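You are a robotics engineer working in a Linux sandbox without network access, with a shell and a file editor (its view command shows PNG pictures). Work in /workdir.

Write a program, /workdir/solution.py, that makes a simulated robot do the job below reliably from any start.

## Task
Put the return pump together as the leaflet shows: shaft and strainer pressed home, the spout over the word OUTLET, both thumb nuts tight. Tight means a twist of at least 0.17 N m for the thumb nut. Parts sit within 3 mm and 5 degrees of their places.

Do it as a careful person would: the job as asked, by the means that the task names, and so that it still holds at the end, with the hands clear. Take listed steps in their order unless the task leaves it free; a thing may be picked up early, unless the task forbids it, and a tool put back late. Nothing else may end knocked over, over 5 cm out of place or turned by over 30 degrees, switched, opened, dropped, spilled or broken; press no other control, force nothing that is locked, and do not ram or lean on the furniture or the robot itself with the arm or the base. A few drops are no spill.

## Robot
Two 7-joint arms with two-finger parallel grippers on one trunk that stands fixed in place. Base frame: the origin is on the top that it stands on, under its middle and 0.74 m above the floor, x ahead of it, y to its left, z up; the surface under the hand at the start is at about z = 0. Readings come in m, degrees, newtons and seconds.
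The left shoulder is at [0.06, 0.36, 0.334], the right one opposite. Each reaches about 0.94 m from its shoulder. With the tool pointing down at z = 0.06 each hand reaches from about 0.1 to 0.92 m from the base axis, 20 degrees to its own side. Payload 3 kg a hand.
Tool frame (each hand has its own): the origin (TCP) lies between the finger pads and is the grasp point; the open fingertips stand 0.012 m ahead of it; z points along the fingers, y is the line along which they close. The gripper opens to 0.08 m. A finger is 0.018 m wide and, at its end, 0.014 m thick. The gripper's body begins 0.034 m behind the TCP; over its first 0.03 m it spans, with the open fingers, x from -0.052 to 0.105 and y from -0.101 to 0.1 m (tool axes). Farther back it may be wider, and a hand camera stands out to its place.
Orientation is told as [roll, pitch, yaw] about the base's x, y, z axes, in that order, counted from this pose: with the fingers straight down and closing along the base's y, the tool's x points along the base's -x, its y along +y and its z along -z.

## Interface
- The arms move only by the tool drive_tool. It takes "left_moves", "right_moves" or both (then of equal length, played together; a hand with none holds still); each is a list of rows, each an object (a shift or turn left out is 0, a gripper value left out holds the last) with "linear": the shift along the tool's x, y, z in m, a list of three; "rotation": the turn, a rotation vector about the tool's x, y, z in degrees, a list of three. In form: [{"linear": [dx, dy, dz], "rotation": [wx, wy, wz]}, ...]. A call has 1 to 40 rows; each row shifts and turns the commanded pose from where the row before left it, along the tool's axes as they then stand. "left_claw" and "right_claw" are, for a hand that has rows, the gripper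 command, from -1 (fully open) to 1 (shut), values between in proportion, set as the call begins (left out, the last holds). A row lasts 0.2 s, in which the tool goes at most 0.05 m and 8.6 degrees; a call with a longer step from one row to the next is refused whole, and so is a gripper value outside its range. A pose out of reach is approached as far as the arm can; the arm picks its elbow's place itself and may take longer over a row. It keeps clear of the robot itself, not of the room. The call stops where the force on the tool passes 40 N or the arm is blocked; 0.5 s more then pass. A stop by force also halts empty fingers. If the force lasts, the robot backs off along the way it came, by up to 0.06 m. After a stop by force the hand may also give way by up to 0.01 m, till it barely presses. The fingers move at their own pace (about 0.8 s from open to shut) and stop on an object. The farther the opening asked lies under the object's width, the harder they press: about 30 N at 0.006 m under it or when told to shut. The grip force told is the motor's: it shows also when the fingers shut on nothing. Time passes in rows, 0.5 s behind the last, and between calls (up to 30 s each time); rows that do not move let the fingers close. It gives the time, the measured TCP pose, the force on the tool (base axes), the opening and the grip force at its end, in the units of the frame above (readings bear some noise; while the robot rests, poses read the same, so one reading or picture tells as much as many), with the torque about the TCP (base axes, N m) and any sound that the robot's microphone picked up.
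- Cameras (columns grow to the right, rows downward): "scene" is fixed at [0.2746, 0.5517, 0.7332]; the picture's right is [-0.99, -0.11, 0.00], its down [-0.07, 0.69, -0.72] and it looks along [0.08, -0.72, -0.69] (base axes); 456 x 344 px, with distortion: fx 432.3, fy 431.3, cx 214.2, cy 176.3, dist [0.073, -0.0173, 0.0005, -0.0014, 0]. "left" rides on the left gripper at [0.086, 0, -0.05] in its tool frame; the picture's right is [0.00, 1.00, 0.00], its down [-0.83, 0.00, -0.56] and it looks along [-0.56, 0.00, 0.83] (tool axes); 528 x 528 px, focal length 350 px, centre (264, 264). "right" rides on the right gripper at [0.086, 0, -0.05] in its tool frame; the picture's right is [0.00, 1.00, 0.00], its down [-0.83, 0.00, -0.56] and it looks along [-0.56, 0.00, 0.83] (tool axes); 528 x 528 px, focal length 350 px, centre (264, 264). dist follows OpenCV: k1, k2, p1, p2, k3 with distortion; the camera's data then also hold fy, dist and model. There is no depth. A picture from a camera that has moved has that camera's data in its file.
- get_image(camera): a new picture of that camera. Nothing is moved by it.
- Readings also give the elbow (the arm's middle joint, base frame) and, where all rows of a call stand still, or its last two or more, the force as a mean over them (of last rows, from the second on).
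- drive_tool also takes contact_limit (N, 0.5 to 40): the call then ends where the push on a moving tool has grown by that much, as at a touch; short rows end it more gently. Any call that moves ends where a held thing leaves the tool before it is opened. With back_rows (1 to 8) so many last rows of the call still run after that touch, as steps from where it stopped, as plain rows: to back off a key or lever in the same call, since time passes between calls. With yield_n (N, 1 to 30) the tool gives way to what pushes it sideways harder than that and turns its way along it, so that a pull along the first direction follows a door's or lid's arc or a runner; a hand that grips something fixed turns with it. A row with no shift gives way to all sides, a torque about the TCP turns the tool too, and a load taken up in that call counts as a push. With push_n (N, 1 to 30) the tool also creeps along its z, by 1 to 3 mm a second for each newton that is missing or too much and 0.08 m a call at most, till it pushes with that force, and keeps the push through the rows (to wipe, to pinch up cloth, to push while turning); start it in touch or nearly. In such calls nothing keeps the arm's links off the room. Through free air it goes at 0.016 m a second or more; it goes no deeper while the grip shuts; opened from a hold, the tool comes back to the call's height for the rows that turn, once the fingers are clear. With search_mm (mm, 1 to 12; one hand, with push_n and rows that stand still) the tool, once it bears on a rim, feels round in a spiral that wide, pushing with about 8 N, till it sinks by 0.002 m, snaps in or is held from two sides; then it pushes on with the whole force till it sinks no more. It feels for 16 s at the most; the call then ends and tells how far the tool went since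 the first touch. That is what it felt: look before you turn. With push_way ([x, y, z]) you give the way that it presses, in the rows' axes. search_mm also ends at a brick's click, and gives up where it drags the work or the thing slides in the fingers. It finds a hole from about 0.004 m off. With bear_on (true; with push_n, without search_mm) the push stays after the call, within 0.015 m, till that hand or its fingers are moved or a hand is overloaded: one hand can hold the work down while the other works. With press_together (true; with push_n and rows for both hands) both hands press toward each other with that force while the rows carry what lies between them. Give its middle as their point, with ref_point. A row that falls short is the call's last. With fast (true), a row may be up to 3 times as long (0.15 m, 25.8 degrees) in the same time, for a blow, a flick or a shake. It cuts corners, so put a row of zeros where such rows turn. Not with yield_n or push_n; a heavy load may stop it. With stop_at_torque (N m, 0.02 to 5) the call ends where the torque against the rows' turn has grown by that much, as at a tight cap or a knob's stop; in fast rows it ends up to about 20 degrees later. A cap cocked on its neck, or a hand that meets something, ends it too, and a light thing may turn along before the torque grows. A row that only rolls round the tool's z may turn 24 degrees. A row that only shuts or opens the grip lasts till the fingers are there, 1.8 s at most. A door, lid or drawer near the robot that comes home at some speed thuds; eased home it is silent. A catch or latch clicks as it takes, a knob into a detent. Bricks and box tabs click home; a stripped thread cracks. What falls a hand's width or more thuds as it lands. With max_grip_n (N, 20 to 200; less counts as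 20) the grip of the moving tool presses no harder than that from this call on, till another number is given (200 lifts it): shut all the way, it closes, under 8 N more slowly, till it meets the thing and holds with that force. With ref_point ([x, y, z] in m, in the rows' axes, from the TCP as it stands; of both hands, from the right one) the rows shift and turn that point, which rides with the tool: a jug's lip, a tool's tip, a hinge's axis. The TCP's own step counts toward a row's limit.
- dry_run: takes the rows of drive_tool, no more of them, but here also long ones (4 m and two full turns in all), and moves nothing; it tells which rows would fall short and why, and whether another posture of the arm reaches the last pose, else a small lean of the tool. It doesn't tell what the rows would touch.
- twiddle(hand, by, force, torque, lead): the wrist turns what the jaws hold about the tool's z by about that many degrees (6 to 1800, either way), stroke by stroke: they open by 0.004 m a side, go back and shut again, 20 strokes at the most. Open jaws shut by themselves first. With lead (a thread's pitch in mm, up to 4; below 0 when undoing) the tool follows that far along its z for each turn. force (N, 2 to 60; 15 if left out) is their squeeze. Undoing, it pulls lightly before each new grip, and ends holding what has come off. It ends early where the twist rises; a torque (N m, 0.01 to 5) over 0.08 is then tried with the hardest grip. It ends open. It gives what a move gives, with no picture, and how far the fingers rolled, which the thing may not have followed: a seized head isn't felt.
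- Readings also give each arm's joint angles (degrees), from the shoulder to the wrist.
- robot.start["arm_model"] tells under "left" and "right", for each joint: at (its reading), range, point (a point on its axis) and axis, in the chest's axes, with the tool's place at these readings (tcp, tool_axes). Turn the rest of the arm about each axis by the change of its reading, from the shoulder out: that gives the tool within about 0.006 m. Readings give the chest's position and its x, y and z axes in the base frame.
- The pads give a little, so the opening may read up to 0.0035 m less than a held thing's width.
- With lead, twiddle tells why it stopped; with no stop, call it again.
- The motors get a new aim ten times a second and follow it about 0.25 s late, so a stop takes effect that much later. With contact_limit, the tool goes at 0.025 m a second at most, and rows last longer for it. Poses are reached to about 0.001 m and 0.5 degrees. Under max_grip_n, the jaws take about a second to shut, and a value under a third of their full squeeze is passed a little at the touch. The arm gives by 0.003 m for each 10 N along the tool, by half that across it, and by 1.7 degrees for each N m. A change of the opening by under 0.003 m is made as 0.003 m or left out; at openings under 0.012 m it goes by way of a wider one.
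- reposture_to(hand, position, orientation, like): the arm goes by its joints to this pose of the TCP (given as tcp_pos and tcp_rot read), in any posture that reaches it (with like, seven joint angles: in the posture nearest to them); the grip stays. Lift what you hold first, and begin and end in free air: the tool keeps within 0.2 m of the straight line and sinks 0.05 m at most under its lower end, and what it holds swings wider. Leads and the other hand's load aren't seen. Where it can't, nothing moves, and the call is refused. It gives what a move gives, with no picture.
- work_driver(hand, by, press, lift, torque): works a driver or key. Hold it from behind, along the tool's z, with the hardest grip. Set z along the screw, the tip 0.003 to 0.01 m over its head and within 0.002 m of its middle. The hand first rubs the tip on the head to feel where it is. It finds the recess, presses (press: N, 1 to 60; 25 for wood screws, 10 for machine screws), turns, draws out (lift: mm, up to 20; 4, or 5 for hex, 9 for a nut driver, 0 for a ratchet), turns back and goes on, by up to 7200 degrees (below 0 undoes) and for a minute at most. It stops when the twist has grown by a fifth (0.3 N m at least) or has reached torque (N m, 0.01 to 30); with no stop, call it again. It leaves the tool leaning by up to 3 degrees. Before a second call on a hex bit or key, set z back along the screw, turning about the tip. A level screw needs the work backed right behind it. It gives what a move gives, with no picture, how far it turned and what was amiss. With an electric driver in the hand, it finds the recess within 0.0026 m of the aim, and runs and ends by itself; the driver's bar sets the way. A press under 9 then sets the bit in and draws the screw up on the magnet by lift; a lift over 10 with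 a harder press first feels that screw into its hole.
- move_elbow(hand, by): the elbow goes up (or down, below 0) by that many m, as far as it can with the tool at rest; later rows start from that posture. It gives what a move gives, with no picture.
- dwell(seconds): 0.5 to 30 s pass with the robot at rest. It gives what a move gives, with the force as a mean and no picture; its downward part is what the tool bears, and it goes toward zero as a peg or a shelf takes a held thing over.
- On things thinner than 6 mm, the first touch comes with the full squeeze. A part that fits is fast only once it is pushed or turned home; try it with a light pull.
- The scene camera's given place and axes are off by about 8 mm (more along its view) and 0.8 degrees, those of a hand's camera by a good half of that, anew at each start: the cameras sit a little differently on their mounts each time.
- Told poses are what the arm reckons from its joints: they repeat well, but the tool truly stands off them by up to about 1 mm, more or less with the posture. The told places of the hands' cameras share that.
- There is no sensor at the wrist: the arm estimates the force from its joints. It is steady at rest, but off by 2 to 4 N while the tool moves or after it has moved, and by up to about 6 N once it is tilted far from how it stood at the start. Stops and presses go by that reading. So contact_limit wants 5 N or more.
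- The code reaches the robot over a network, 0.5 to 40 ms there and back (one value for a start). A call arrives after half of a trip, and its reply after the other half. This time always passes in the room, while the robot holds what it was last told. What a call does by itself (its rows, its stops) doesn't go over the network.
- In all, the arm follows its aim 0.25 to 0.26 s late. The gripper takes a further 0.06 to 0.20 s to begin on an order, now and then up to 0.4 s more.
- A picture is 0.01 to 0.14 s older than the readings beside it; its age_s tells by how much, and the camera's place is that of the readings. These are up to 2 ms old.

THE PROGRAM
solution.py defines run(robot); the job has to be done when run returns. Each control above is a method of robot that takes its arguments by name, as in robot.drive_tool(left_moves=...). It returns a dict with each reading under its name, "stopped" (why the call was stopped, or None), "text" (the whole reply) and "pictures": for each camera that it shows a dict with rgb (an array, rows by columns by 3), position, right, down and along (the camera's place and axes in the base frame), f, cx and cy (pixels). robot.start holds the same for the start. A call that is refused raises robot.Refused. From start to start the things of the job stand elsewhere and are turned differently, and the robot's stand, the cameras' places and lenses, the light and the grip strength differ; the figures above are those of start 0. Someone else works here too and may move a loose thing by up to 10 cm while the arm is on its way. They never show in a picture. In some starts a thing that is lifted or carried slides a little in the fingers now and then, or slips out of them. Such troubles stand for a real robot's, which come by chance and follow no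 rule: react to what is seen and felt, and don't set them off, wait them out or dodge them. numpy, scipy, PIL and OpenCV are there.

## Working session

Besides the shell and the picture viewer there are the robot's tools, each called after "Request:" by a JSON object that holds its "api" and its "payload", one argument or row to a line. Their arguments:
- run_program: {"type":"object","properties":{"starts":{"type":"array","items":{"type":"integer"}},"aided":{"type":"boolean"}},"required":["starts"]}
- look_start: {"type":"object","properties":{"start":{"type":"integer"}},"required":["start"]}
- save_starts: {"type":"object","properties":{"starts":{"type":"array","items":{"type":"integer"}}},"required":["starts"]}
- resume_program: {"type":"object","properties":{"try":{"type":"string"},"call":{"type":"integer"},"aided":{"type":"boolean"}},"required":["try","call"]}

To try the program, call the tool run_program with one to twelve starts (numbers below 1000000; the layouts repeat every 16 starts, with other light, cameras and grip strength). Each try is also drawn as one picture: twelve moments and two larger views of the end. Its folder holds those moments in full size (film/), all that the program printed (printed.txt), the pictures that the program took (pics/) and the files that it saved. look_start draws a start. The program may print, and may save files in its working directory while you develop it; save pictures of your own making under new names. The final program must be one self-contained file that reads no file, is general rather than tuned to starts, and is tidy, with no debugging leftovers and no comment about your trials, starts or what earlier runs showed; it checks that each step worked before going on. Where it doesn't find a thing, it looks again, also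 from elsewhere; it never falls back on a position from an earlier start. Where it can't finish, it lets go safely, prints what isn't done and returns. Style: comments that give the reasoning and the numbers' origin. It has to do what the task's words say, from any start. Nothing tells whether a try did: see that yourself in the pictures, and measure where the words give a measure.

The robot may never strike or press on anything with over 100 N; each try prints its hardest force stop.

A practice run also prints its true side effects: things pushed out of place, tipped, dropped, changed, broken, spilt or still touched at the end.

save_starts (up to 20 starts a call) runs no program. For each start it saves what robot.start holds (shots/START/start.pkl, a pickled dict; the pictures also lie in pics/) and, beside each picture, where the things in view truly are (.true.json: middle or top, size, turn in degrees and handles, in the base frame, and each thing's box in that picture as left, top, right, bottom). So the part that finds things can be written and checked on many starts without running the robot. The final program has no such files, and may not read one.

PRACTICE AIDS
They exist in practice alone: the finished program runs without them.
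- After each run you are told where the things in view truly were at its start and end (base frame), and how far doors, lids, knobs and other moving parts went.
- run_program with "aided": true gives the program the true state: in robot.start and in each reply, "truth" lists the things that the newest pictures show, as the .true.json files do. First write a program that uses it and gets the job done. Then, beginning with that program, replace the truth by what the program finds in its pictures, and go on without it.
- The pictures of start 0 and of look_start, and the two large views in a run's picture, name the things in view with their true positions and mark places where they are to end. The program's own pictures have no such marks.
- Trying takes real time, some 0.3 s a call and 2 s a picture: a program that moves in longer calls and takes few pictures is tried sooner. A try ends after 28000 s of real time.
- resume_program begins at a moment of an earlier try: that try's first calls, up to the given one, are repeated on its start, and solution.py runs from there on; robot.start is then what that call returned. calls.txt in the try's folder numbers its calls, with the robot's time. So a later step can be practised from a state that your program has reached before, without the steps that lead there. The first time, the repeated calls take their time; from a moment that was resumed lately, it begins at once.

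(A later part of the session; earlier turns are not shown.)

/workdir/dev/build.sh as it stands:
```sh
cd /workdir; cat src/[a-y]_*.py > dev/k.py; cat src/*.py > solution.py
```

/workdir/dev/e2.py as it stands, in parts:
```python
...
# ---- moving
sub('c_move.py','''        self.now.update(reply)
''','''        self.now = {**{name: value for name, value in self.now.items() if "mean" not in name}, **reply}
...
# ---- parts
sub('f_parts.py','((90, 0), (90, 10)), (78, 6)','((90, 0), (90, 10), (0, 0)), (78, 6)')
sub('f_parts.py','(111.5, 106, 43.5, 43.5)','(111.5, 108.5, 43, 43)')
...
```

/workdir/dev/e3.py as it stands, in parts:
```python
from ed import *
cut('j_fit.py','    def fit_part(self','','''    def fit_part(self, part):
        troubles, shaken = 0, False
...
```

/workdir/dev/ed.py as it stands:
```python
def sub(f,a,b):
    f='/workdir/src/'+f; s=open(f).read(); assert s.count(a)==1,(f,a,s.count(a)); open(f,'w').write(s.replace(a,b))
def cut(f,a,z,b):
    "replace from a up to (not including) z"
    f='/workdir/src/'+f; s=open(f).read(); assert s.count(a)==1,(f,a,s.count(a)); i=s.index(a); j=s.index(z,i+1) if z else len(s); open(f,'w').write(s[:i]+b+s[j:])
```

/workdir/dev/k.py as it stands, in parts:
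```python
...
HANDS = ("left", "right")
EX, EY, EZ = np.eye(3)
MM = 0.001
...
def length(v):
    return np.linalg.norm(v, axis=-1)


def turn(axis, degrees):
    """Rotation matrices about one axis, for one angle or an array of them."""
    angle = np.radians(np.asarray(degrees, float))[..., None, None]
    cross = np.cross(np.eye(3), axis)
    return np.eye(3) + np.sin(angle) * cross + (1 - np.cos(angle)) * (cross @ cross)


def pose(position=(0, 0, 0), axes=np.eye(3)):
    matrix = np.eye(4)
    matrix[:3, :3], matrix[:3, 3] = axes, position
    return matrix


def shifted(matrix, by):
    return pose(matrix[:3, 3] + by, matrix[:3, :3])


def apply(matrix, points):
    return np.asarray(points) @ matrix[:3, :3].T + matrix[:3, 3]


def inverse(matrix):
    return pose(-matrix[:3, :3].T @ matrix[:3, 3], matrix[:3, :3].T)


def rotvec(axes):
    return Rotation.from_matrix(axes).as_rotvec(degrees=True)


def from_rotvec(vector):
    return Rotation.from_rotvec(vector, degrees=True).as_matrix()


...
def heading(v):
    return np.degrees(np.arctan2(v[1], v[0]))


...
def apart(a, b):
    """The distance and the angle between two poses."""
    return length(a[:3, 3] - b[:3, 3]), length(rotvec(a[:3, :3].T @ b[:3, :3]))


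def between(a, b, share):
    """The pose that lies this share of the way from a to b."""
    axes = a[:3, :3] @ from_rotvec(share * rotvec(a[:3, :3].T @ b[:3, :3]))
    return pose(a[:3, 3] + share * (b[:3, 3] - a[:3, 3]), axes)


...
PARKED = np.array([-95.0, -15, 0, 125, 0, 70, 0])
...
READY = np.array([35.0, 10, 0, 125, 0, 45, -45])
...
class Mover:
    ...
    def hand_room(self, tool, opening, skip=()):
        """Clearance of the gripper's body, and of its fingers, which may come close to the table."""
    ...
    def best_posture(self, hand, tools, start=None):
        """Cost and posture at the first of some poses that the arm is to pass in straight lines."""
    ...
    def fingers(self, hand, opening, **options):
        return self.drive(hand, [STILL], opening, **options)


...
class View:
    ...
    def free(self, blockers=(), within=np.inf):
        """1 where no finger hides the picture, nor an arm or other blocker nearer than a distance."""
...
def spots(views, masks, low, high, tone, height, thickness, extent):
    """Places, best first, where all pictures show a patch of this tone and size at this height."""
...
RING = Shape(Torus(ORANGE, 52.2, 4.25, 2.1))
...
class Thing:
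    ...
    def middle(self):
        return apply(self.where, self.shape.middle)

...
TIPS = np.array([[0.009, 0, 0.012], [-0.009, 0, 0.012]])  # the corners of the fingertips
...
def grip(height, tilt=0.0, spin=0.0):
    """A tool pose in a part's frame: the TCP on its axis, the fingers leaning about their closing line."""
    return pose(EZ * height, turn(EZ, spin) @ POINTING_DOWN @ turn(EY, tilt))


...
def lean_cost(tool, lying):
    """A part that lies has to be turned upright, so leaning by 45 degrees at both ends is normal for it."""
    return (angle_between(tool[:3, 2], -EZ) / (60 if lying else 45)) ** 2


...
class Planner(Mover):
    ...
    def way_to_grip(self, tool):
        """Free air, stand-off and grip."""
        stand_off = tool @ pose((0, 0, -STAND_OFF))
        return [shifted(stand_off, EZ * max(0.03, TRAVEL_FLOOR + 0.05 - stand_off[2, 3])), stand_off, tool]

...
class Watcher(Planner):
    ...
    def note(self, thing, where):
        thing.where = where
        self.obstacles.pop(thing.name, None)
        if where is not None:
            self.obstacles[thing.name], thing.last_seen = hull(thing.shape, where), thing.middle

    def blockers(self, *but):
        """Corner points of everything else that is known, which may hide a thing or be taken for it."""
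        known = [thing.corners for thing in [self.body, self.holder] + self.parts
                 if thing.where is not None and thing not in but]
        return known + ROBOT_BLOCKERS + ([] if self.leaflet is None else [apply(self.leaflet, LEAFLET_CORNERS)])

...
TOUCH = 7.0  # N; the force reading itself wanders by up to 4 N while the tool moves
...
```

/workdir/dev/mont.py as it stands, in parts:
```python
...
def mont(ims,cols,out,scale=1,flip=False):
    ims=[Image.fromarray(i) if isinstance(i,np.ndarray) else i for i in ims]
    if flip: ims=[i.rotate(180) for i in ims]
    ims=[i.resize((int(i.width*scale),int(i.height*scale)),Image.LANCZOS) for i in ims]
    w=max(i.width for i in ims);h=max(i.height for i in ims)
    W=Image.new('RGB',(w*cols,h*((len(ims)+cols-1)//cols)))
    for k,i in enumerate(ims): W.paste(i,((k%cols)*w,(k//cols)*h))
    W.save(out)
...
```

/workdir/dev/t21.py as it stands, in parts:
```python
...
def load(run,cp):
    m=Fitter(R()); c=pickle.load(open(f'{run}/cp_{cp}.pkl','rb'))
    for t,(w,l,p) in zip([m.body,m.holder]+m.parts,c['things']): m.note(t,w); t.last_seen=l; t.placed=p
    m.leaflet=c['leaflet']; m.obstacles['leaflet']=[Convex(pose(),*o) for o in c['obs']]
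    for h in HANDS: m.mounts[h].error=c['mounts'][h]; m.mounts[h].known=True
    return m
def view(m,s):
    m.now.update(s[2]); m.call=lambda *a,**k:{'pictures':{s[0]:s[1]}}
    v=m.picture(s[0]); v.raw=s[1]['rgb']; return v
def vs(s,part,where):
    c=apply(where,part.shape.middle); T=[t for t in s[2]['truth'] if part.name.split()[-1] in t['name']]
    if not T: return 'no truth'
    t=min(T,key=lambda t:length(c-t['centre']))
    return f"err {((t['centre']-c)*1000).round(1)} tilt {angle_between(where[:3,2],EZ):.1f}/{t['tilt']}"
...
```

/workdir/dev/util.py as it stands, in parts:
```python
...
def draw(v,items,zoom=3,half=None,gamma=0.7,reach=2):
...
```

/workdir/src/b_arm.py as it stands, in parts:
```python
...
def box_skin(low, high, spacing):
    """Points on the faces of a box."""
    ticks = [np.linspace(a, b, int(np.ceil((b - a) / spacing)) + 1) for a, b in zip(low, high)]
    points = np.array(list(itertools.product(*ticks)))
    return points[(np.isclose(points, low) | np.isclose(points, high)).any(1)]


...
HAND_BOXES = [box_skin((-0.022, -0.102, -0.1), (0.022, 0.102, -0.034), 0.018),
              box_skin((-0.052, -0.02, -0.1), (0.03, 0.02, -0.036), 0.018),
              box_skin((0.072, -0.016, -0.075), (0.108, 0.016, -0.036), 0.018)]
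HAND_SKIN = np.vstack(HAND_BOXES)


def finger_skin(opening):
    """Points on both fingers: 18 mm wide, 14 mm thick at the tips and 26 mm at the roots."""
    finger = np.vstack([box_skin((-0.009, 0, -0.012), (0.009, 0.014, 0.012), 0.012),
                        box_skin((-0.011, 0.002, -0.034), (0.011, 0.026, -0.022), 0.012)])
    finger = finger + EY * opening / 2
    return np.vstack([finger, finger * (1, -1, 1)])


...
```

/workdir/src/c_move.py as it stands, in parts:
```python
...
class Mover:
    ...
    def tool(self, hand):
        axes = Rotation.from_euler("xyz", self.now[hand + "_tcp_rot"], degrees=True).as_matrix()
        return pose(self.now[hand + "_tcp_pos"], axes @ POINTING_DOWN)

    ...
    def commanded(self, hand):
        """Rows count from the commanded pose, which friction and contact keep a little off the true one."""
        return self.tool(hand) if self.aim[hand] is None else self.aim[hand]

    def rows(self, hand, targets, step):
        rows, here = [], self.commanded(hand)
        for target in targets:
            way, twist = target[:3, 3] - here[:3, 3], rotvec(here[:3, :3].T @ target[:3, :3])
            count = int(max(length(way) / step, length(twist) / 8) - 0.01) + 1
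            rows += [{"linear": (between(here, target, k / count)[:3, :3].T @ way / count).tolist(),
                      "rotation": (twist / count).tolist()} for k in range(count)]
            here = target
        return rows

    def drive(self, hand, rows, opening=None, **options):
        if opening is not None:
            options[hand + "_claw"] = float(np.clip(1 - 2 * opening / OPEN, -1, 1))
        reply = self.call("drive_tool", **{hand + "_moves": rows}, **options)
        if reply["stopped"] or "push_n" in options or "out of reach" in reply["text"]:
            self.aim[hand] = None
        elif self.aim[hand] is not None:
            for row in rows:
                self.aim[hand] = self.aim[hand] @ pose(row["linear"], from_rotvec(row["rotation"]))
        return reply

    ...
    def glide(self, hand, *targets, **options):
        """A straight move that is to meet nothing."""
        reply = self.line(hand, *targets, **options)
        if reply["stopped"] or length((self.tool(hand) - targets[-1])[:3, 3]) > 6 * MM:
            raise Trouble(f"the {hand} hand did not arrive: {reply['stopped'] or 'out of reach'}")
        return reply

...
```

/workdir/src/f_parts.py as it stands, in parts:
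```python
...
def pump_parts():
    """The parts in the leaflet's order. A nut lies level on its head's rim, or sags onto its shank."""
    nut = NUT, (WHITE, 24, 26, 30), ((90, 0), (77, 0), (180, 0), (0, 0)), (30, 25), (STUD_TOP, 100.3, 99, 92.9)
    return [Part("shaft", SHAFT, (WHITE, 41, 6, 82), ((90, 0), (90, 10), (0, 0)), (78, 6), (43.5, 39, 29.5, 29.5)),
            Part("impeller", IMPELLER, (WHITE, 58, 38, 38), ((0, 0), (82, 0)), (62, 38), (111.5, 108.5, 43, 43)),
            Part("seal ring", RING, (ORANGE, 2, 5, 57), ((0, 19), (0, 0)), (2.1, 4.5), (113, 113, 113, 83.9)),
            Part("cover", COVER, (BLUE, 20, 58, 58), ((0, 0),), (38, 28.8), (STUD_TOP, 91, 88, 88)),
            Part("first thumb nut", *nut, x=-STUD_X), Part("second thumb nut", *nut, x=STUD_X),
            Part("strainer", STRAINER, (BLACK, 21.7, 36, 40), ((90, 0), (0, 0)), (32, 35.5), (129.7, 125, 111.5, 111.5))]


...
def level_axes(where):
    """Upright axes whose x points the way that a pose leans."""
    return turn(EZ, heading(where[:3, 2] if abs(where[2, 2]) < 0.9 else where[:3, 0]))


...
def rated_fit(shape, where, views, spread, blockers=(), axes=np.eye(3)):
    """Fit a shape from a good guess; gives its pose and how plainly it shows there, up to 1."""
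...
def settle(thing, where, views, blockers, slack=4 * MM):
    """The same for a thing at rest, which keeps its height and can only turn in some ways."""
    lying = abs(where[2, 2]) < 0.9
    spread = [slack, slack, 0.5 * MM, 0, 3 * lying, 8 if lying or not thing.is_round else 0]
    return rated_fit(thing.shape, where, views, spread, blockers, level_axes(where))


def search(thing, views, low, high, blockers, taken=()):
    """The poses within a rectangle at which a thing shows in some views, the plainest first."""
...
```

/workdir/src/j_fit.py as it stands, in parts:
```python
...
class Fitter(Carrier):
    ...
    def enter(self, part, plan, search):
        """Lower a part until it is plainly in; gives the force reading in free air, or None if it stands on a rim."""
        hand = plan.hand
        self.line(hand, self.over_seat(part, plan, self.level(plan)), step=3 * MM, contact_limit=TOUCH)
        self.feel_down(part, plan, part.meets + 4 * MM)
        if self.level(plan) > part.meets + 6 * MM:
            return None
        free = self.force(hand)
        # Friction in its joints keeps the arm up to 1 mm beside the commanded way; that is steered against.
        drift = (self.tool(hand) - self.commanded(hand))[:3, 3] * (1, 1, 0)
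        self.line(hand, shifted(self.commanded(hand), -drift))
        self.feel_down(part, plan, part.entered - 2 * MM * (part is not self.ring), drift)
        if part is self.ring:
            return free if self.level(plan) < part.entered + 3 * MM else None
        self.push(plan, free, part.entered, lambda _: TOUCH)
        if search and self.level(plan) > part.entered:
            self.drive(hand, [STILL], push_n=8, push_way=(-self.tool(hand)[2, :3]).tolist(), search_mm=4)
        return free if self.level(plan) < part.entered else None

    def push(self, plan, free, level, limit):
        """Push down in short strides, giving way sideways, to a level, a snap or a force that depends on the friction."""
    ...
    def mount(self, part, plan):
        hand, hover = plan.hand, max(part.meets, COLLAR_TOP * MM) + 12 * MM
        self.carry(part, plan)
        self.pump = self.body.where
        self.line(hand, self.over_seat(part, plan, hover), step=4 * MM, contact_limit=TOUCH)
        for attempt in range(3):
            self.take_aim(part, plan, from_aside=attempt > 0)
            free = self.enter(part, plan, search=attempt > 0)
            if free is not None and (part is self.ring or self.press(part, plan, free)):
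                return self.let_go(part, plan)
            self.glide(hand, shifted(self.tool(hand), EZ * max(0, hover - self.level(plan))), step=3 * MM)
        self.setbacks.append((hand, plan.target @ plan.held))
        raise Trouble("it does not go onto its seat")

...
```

```bash
cd /workdir/dev && cat > e4.py <<'E'
from ed import *
cut('c_move.py','    def rows(self','    def drive(self','''    def rows(self, hand, targets, step):
        """The robot rounds each row to 0.1 mm, so what one row loses by that is made up in the next."""
        rows, start = [], self.commanded(hand)
        here = start
        for target in targets:
            distance, angle = apart(start, target)
            count = int(max(distance / step, angle / 8) - 0.01) + 1
            for k in range(1, count + 1):
                move = inverse(here) @ between(start, target, k / count)
                rows.append({"linear": move[:3, 3].round(4).tolist(), "rotation": rotvec(move[:3, :3]).round(1).tolist()})
                here = here @ pose(rows[-1]["linear"], from_rotvec(rows[-1]["rotation"]))
            start = target
        return rows

''')
sub('c_move.py','''        if reply["stopped"] or length((self.tool(hand) - targets[-1])[:3, 3]) > 6 * MM:
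''','''        if reply["stopped"] or length((self.tool(hand) - targets[-1])[:3, 3]) > 6 * MM:
            self.aim[hand] = None
''')
sub('f_parts.py','(129.7, 125, 111.5, 111.5)','(129.7, 125, 116, 116)')
sub('j_fit.py','''        self.push(plan, free, part.entered, lambda _: TOUCH)
''','''        # The impeller rubs on the shaft from the start.
        self.push(plan, free, part.entered, lambda _: 26 if part is self.impeller else TOUCH)
''')
sub('j_fit.py','search=attempt > 0','search=attempt == 2')
E
python e4.py; sh build.sh; cat > t23.py <<'E'
from t21 import *
run='../runs/038_start5'; S=pickle.load(open(run+'/shots.pkl','rb')); E=pickle.load(open(run+'/events.pkl','rb'))
m=load(run,'0'); p=m.impeller; m.note(p,None)
w=[e[5] for e in E if e[2]=='refit' and e[3]=='impeller' and abs(e[5][2,2])<0.5][0]
ims=[]
for i in (25,26,27,37,38,39,98,99,100):
    v=view(m,S[i]); bl=m.blockers(p)
    a,sa=settle(p,w,[v],bl)
    sh=copy.copy(p.shape); sh.by_tone=False; sh.on_its_side=sh
    b,sb=rated_fit(sh,w,[v],[4*MM,4*MM,.5*MM,0,3,8],bl,level_axes(w))
    f=search(p,[v],w[:2,3]-0.25,w[:2,3]+0.25,bl)
    print(i,f'{sa:.2f} {sb:.2f}',vs(S[i],p,a),vs(S[i],p,b),[(round(s,2),vs(S[i],p,x)) for x,s in f[:2]])
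    ims.append(draw(v,[(p.shape,a)],330))
mont(ims,5,'../pics/m.png')
E
python t23.py
```

```text
25 0.55 0.67 err [-0.   0.4 -0.9] tilt 82.5/82 err [ 0.   0.3 -0.9] tilt 82.3/82 [(np.float64(0.06), 'err [-95.5 184.8 -16.5] tilt 0.0/82'), (np.float64(0.06), 'err [  72.4 -178.4   -1.1] tilt 82.0/82')]
26 0.46 0.62 err [-0.2  0.9 -0.9] tilt 83.0/82 err [-0.1  0.8 -0.9] tilt 82.6/82 [(np.float64(0.12), 'err [  65.2 -165.5   -1.1] tilt 81.9/82'), (np.float64(0.08), 'err [ 33.  -62.1 -16.5] tilt 0.0/82')]
27 0.37 0.54 err [-0.3  0.7 -0.9] tilt 82.6/82 err [-0.1  0.4 -0.9] tilt 82.3/82 [(np.float64(0.1), 'err [ 30.  -70.5 -16.5] tilt 0.0/82'), (np.float64(0.09), 'err [ 68.3 -93.3  -1.1] tilt 81.8/82')]
37 0.66 0.70 err [-0.3  0.3 -0.9] tilt 81.9/82 err [-0.4  0.5 -0.9] tilt 81.9/82 [(np.float64(0.05), 'err [220.9   6.7  -1.1] tilt 81.9/82'), (np.float64(0.03), 'err [-111.4  224.5   -1.1] tilt 82.1/82')]
38 0.44 0.59 err [ 0.3  0.9 -0.9] tilt 81.9/82 err [ 0.1  0.7 -0.9] tilt 82.5/82 [(np.float64(0.05), 'err [  65.8 -166.1   -1.1] tilt 82.0/82'), (np.float64(0.04), 'err [  37.5 -109.2  -16.5] tilt 0.0/82')]
39 0.39 0.53 err [-0.2  0.6 -0.9] tilt 82.9/82 err [-0.2  0.6 -0.9] tilt 82.8/82 [(np.float64(0.08), 'err [ 30.  -70.4 -16.5] tilt 0.0/82'), (np.float64(0.07), 'err [ 67.6 -99.   -1.1] tilt 81.7/82')]
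98 0.60 0.71 err [-0.2  0.6 -0.9] tilt 82.0/82 err [-0.3  0.7 -0.9] tilt 82.0/82 [(np.float64(0.12), 'err [-155.4  103.5   -1.1] tilt 81.2/82'), (np.float64(0.11), 'err [  77.3 -128.4  -16.5] tilt 0.0/82')]
99 0.75 0.78 err [-0.   0.6 -0.9] tilt 82.2/82 err [-0.   0.6 -0.9] tilt 82.2/82 [(np.float64(0.75), 'err [-0.   0.6 -1.1] tilt 82.2/82'), (np.float64(0.09), 'err [-20.2 115.4 -16.5] tilt 0.0/82')]
100 0.71 0.75 err [ 0.3  0.4 -0.9] tilt 82.6/82 err [ 0.3  0.4 -0.9] tilt 82.6/82 [(np.float64(0.71), 'err [ 0.3  0.4 -1. ] tilt 82.6/82'), (np.float64(0.06), 'err [-17.2  48.6  -1.1] tilt 82.3/82')]
```

View /workdir/pics/m.png

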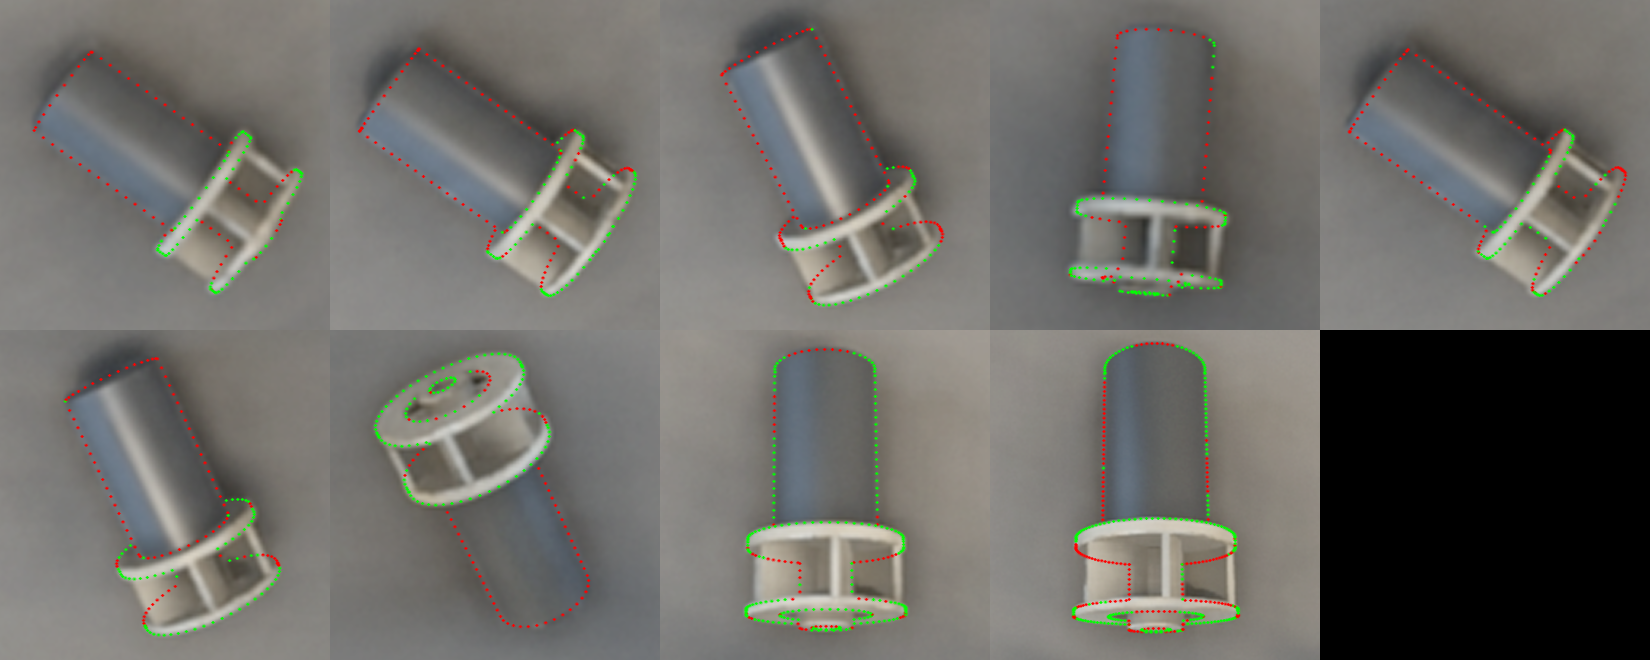

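```bash
cd /workdir/dev && cat > t24.py <<'E'
from t21 import *
run='../runs/038_start5'; S=pickle.load(open(run+'/shots.pkl','rb')); E=pickle.load(open(run+'/events.pkl','rb'))
m=load(run,'0'); p=m.impeller; m.note(p,None)
w=[e[5] for e in E if e[2]=='refit' and e[3]=='impeller' and abs(e[5][2,2])<0.5][0]
print(apply(w,EZ*p.patch_at))
ims=[]
for i in (25,26,27):
    v=view(m,S[i]); bl=m.blockers(p); k=v.free(bl)
    print(spots([v],[k],w[:2,3]-0.25,w[:2,3]+0.25,p.tone,0.02,p.thickness,p.extent)[:6].round(3).tolist())
    ims.append((v.raw*(0.4+0.6*k[...,None])).astype(np.uint8))
mont(ims,3,'../pics/m.png')
E
python t24.py
```

```text
[0.32403925 0.25685603 0.02038346]
[[0.378, 0.364], [0.18, 0.148], [0.195, 0.214], [0.294, 0.433], [0.306, 0.364], [0.432, 0.079]]
[[0.297, 0.415], [0.375, 0.361], [0.306, 0.361], [0.204, 0.145], [0.207, 0.217], [0.357, 0.532]]
[[0.375, 0.364], [0.309, 0.352], [0.294, 0.433], [0.126, 0.112], [0.162, 0.277], [0.219, 0.148]]
```

View /workdir/pics/m.png

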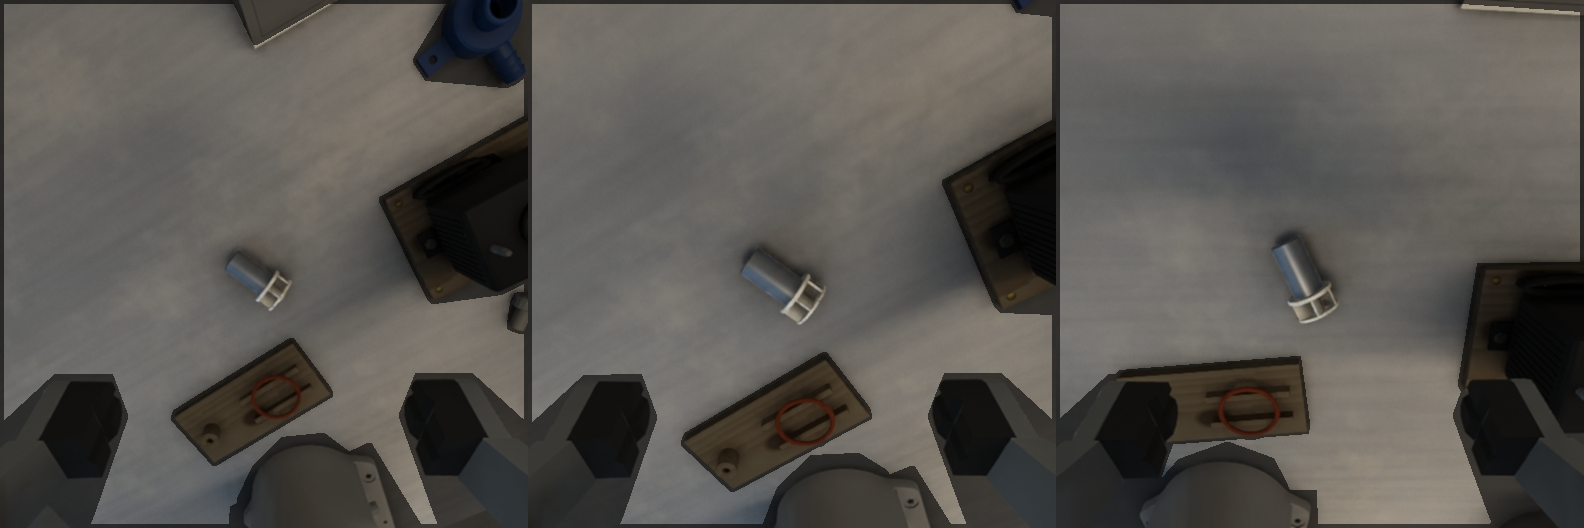

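```bash
cd /workdir/dev && cat > e5.py <<'E'
from ed import *
sub('b_arm.py','''    finger = np.vstack([box_skin((-0.009, 0, -0.012), (0.009, 0.014, 0.012), 0.012),
                        box_skin((-0.011, 0.002, -0.034), (0.011, 0.026, -0.022), 0.012)])
    finger = finger + EY * opening / 2
''','''    finger = FINGER + EY * opening / 2
''')
sub('b_arm.py','''HAND_SKIN = np.vstack(HAND_BOXES)
''','''HAND_SKIN = np.vstack(HAND_BOXES)
# A finger is 18 mm wide, 14 mm thick at its tip and 26 mm at its root.
FINGER = np.vstack([box_skin((-0.009, 0, -0.012), (0.009, 0.014, 0.012), 0.004),
                    box_skin((-0.011, 0.002, -0.034), (0.011, 0.026, -0.022), 0.012)])
''')
sub('b_arm.py','''    """Points on both fingers: 18 mm wide, 14 mm thick at the tips and 26 mm at the roots."""
''','''    """Points on both fingers."""
''')
E
python e5.py; sh build.sh; cat > t25.py <<'E'
from t21 import *
for run in sys.argv[1:]:
    m=load(run,'1'); p=m.ring; out=[]
    for h in HANDS: m.now[h+'_joint angles']=PARKED
    print(run,p.middle.round(3),round(heading(p.where[:3,0])))
    for phi in range(0,360,15):
      for flip in (1,-1):
        for tilt in range(-45,46,15):
          for roll in (-15,0,15,25):
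            held=grip(p.grip_at,tilt,phi+90*flip)
            held=pose(held[:3,1]*-flip*RING.solids[0].radius)@held@pose(axes=turn(EX,-flip*roll))@pose((0,0,-0.007))
            T=p.where@held; low=apply(T,TIPS)[:,2].min(); T=shifted(T,EZ*max(0,0.013-low))
            way=m.way_to_grip(T)
            room=min(m.hand_room(t,o,[p.name]) for t in way[-2:] for o in (0.016,0.004))
            if room<0: continue
            for h in HANDS:
                c=m.best_posture(h,way,READY)[0]
                if c<20: out.append((round(c+lean_cost(T,False),1),h,'phi',round(heading(held[:3,3]+held[:3,2]*0.007)),'tilt',tilt,'roll',roll,'room',round(room*1000,1)))
    for o in sorted(out)[:10]: print('  ',*o)
E
python t25.py ../runs/038_start{3,13}
```

```text
../runs/038_start3 [0.152 0.472 0.021] -116
   5.1 left phi -165 tilt 45 roll 0 room 0.3
../runs/038_start13 [0.184 0.493 0.022] -129
   2.7 left phi -165 tilt 45 roll 0 room 0.4
   3.7 left phi 165 tilt 45 roll 0 room 0.3
   4.4 left phi 180 tilt 0 roll 15 room 0.6
   4.5 left phi 180 tilt 45 roll 0 room 2.2
```

```bash
cd /workdir; ls; wc -l src/*.py
```

```text
dev
dev_sum.py
pics
runs
shots
solution.py
src
start0
   110 src/a_geom.py
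   134 src/b_arm.py
   295 src/c_move.py
   155 src/d_shapes.py
   231 src/e_view.py
   170 src/f_parts.py
   158 src/g_plan.py
   269 src/h_look.py
   125 src/i_carry.py
   207 src/j_fit.py
    47 src/k_screw.py
     2 src/z_run.py
  1903 total
```

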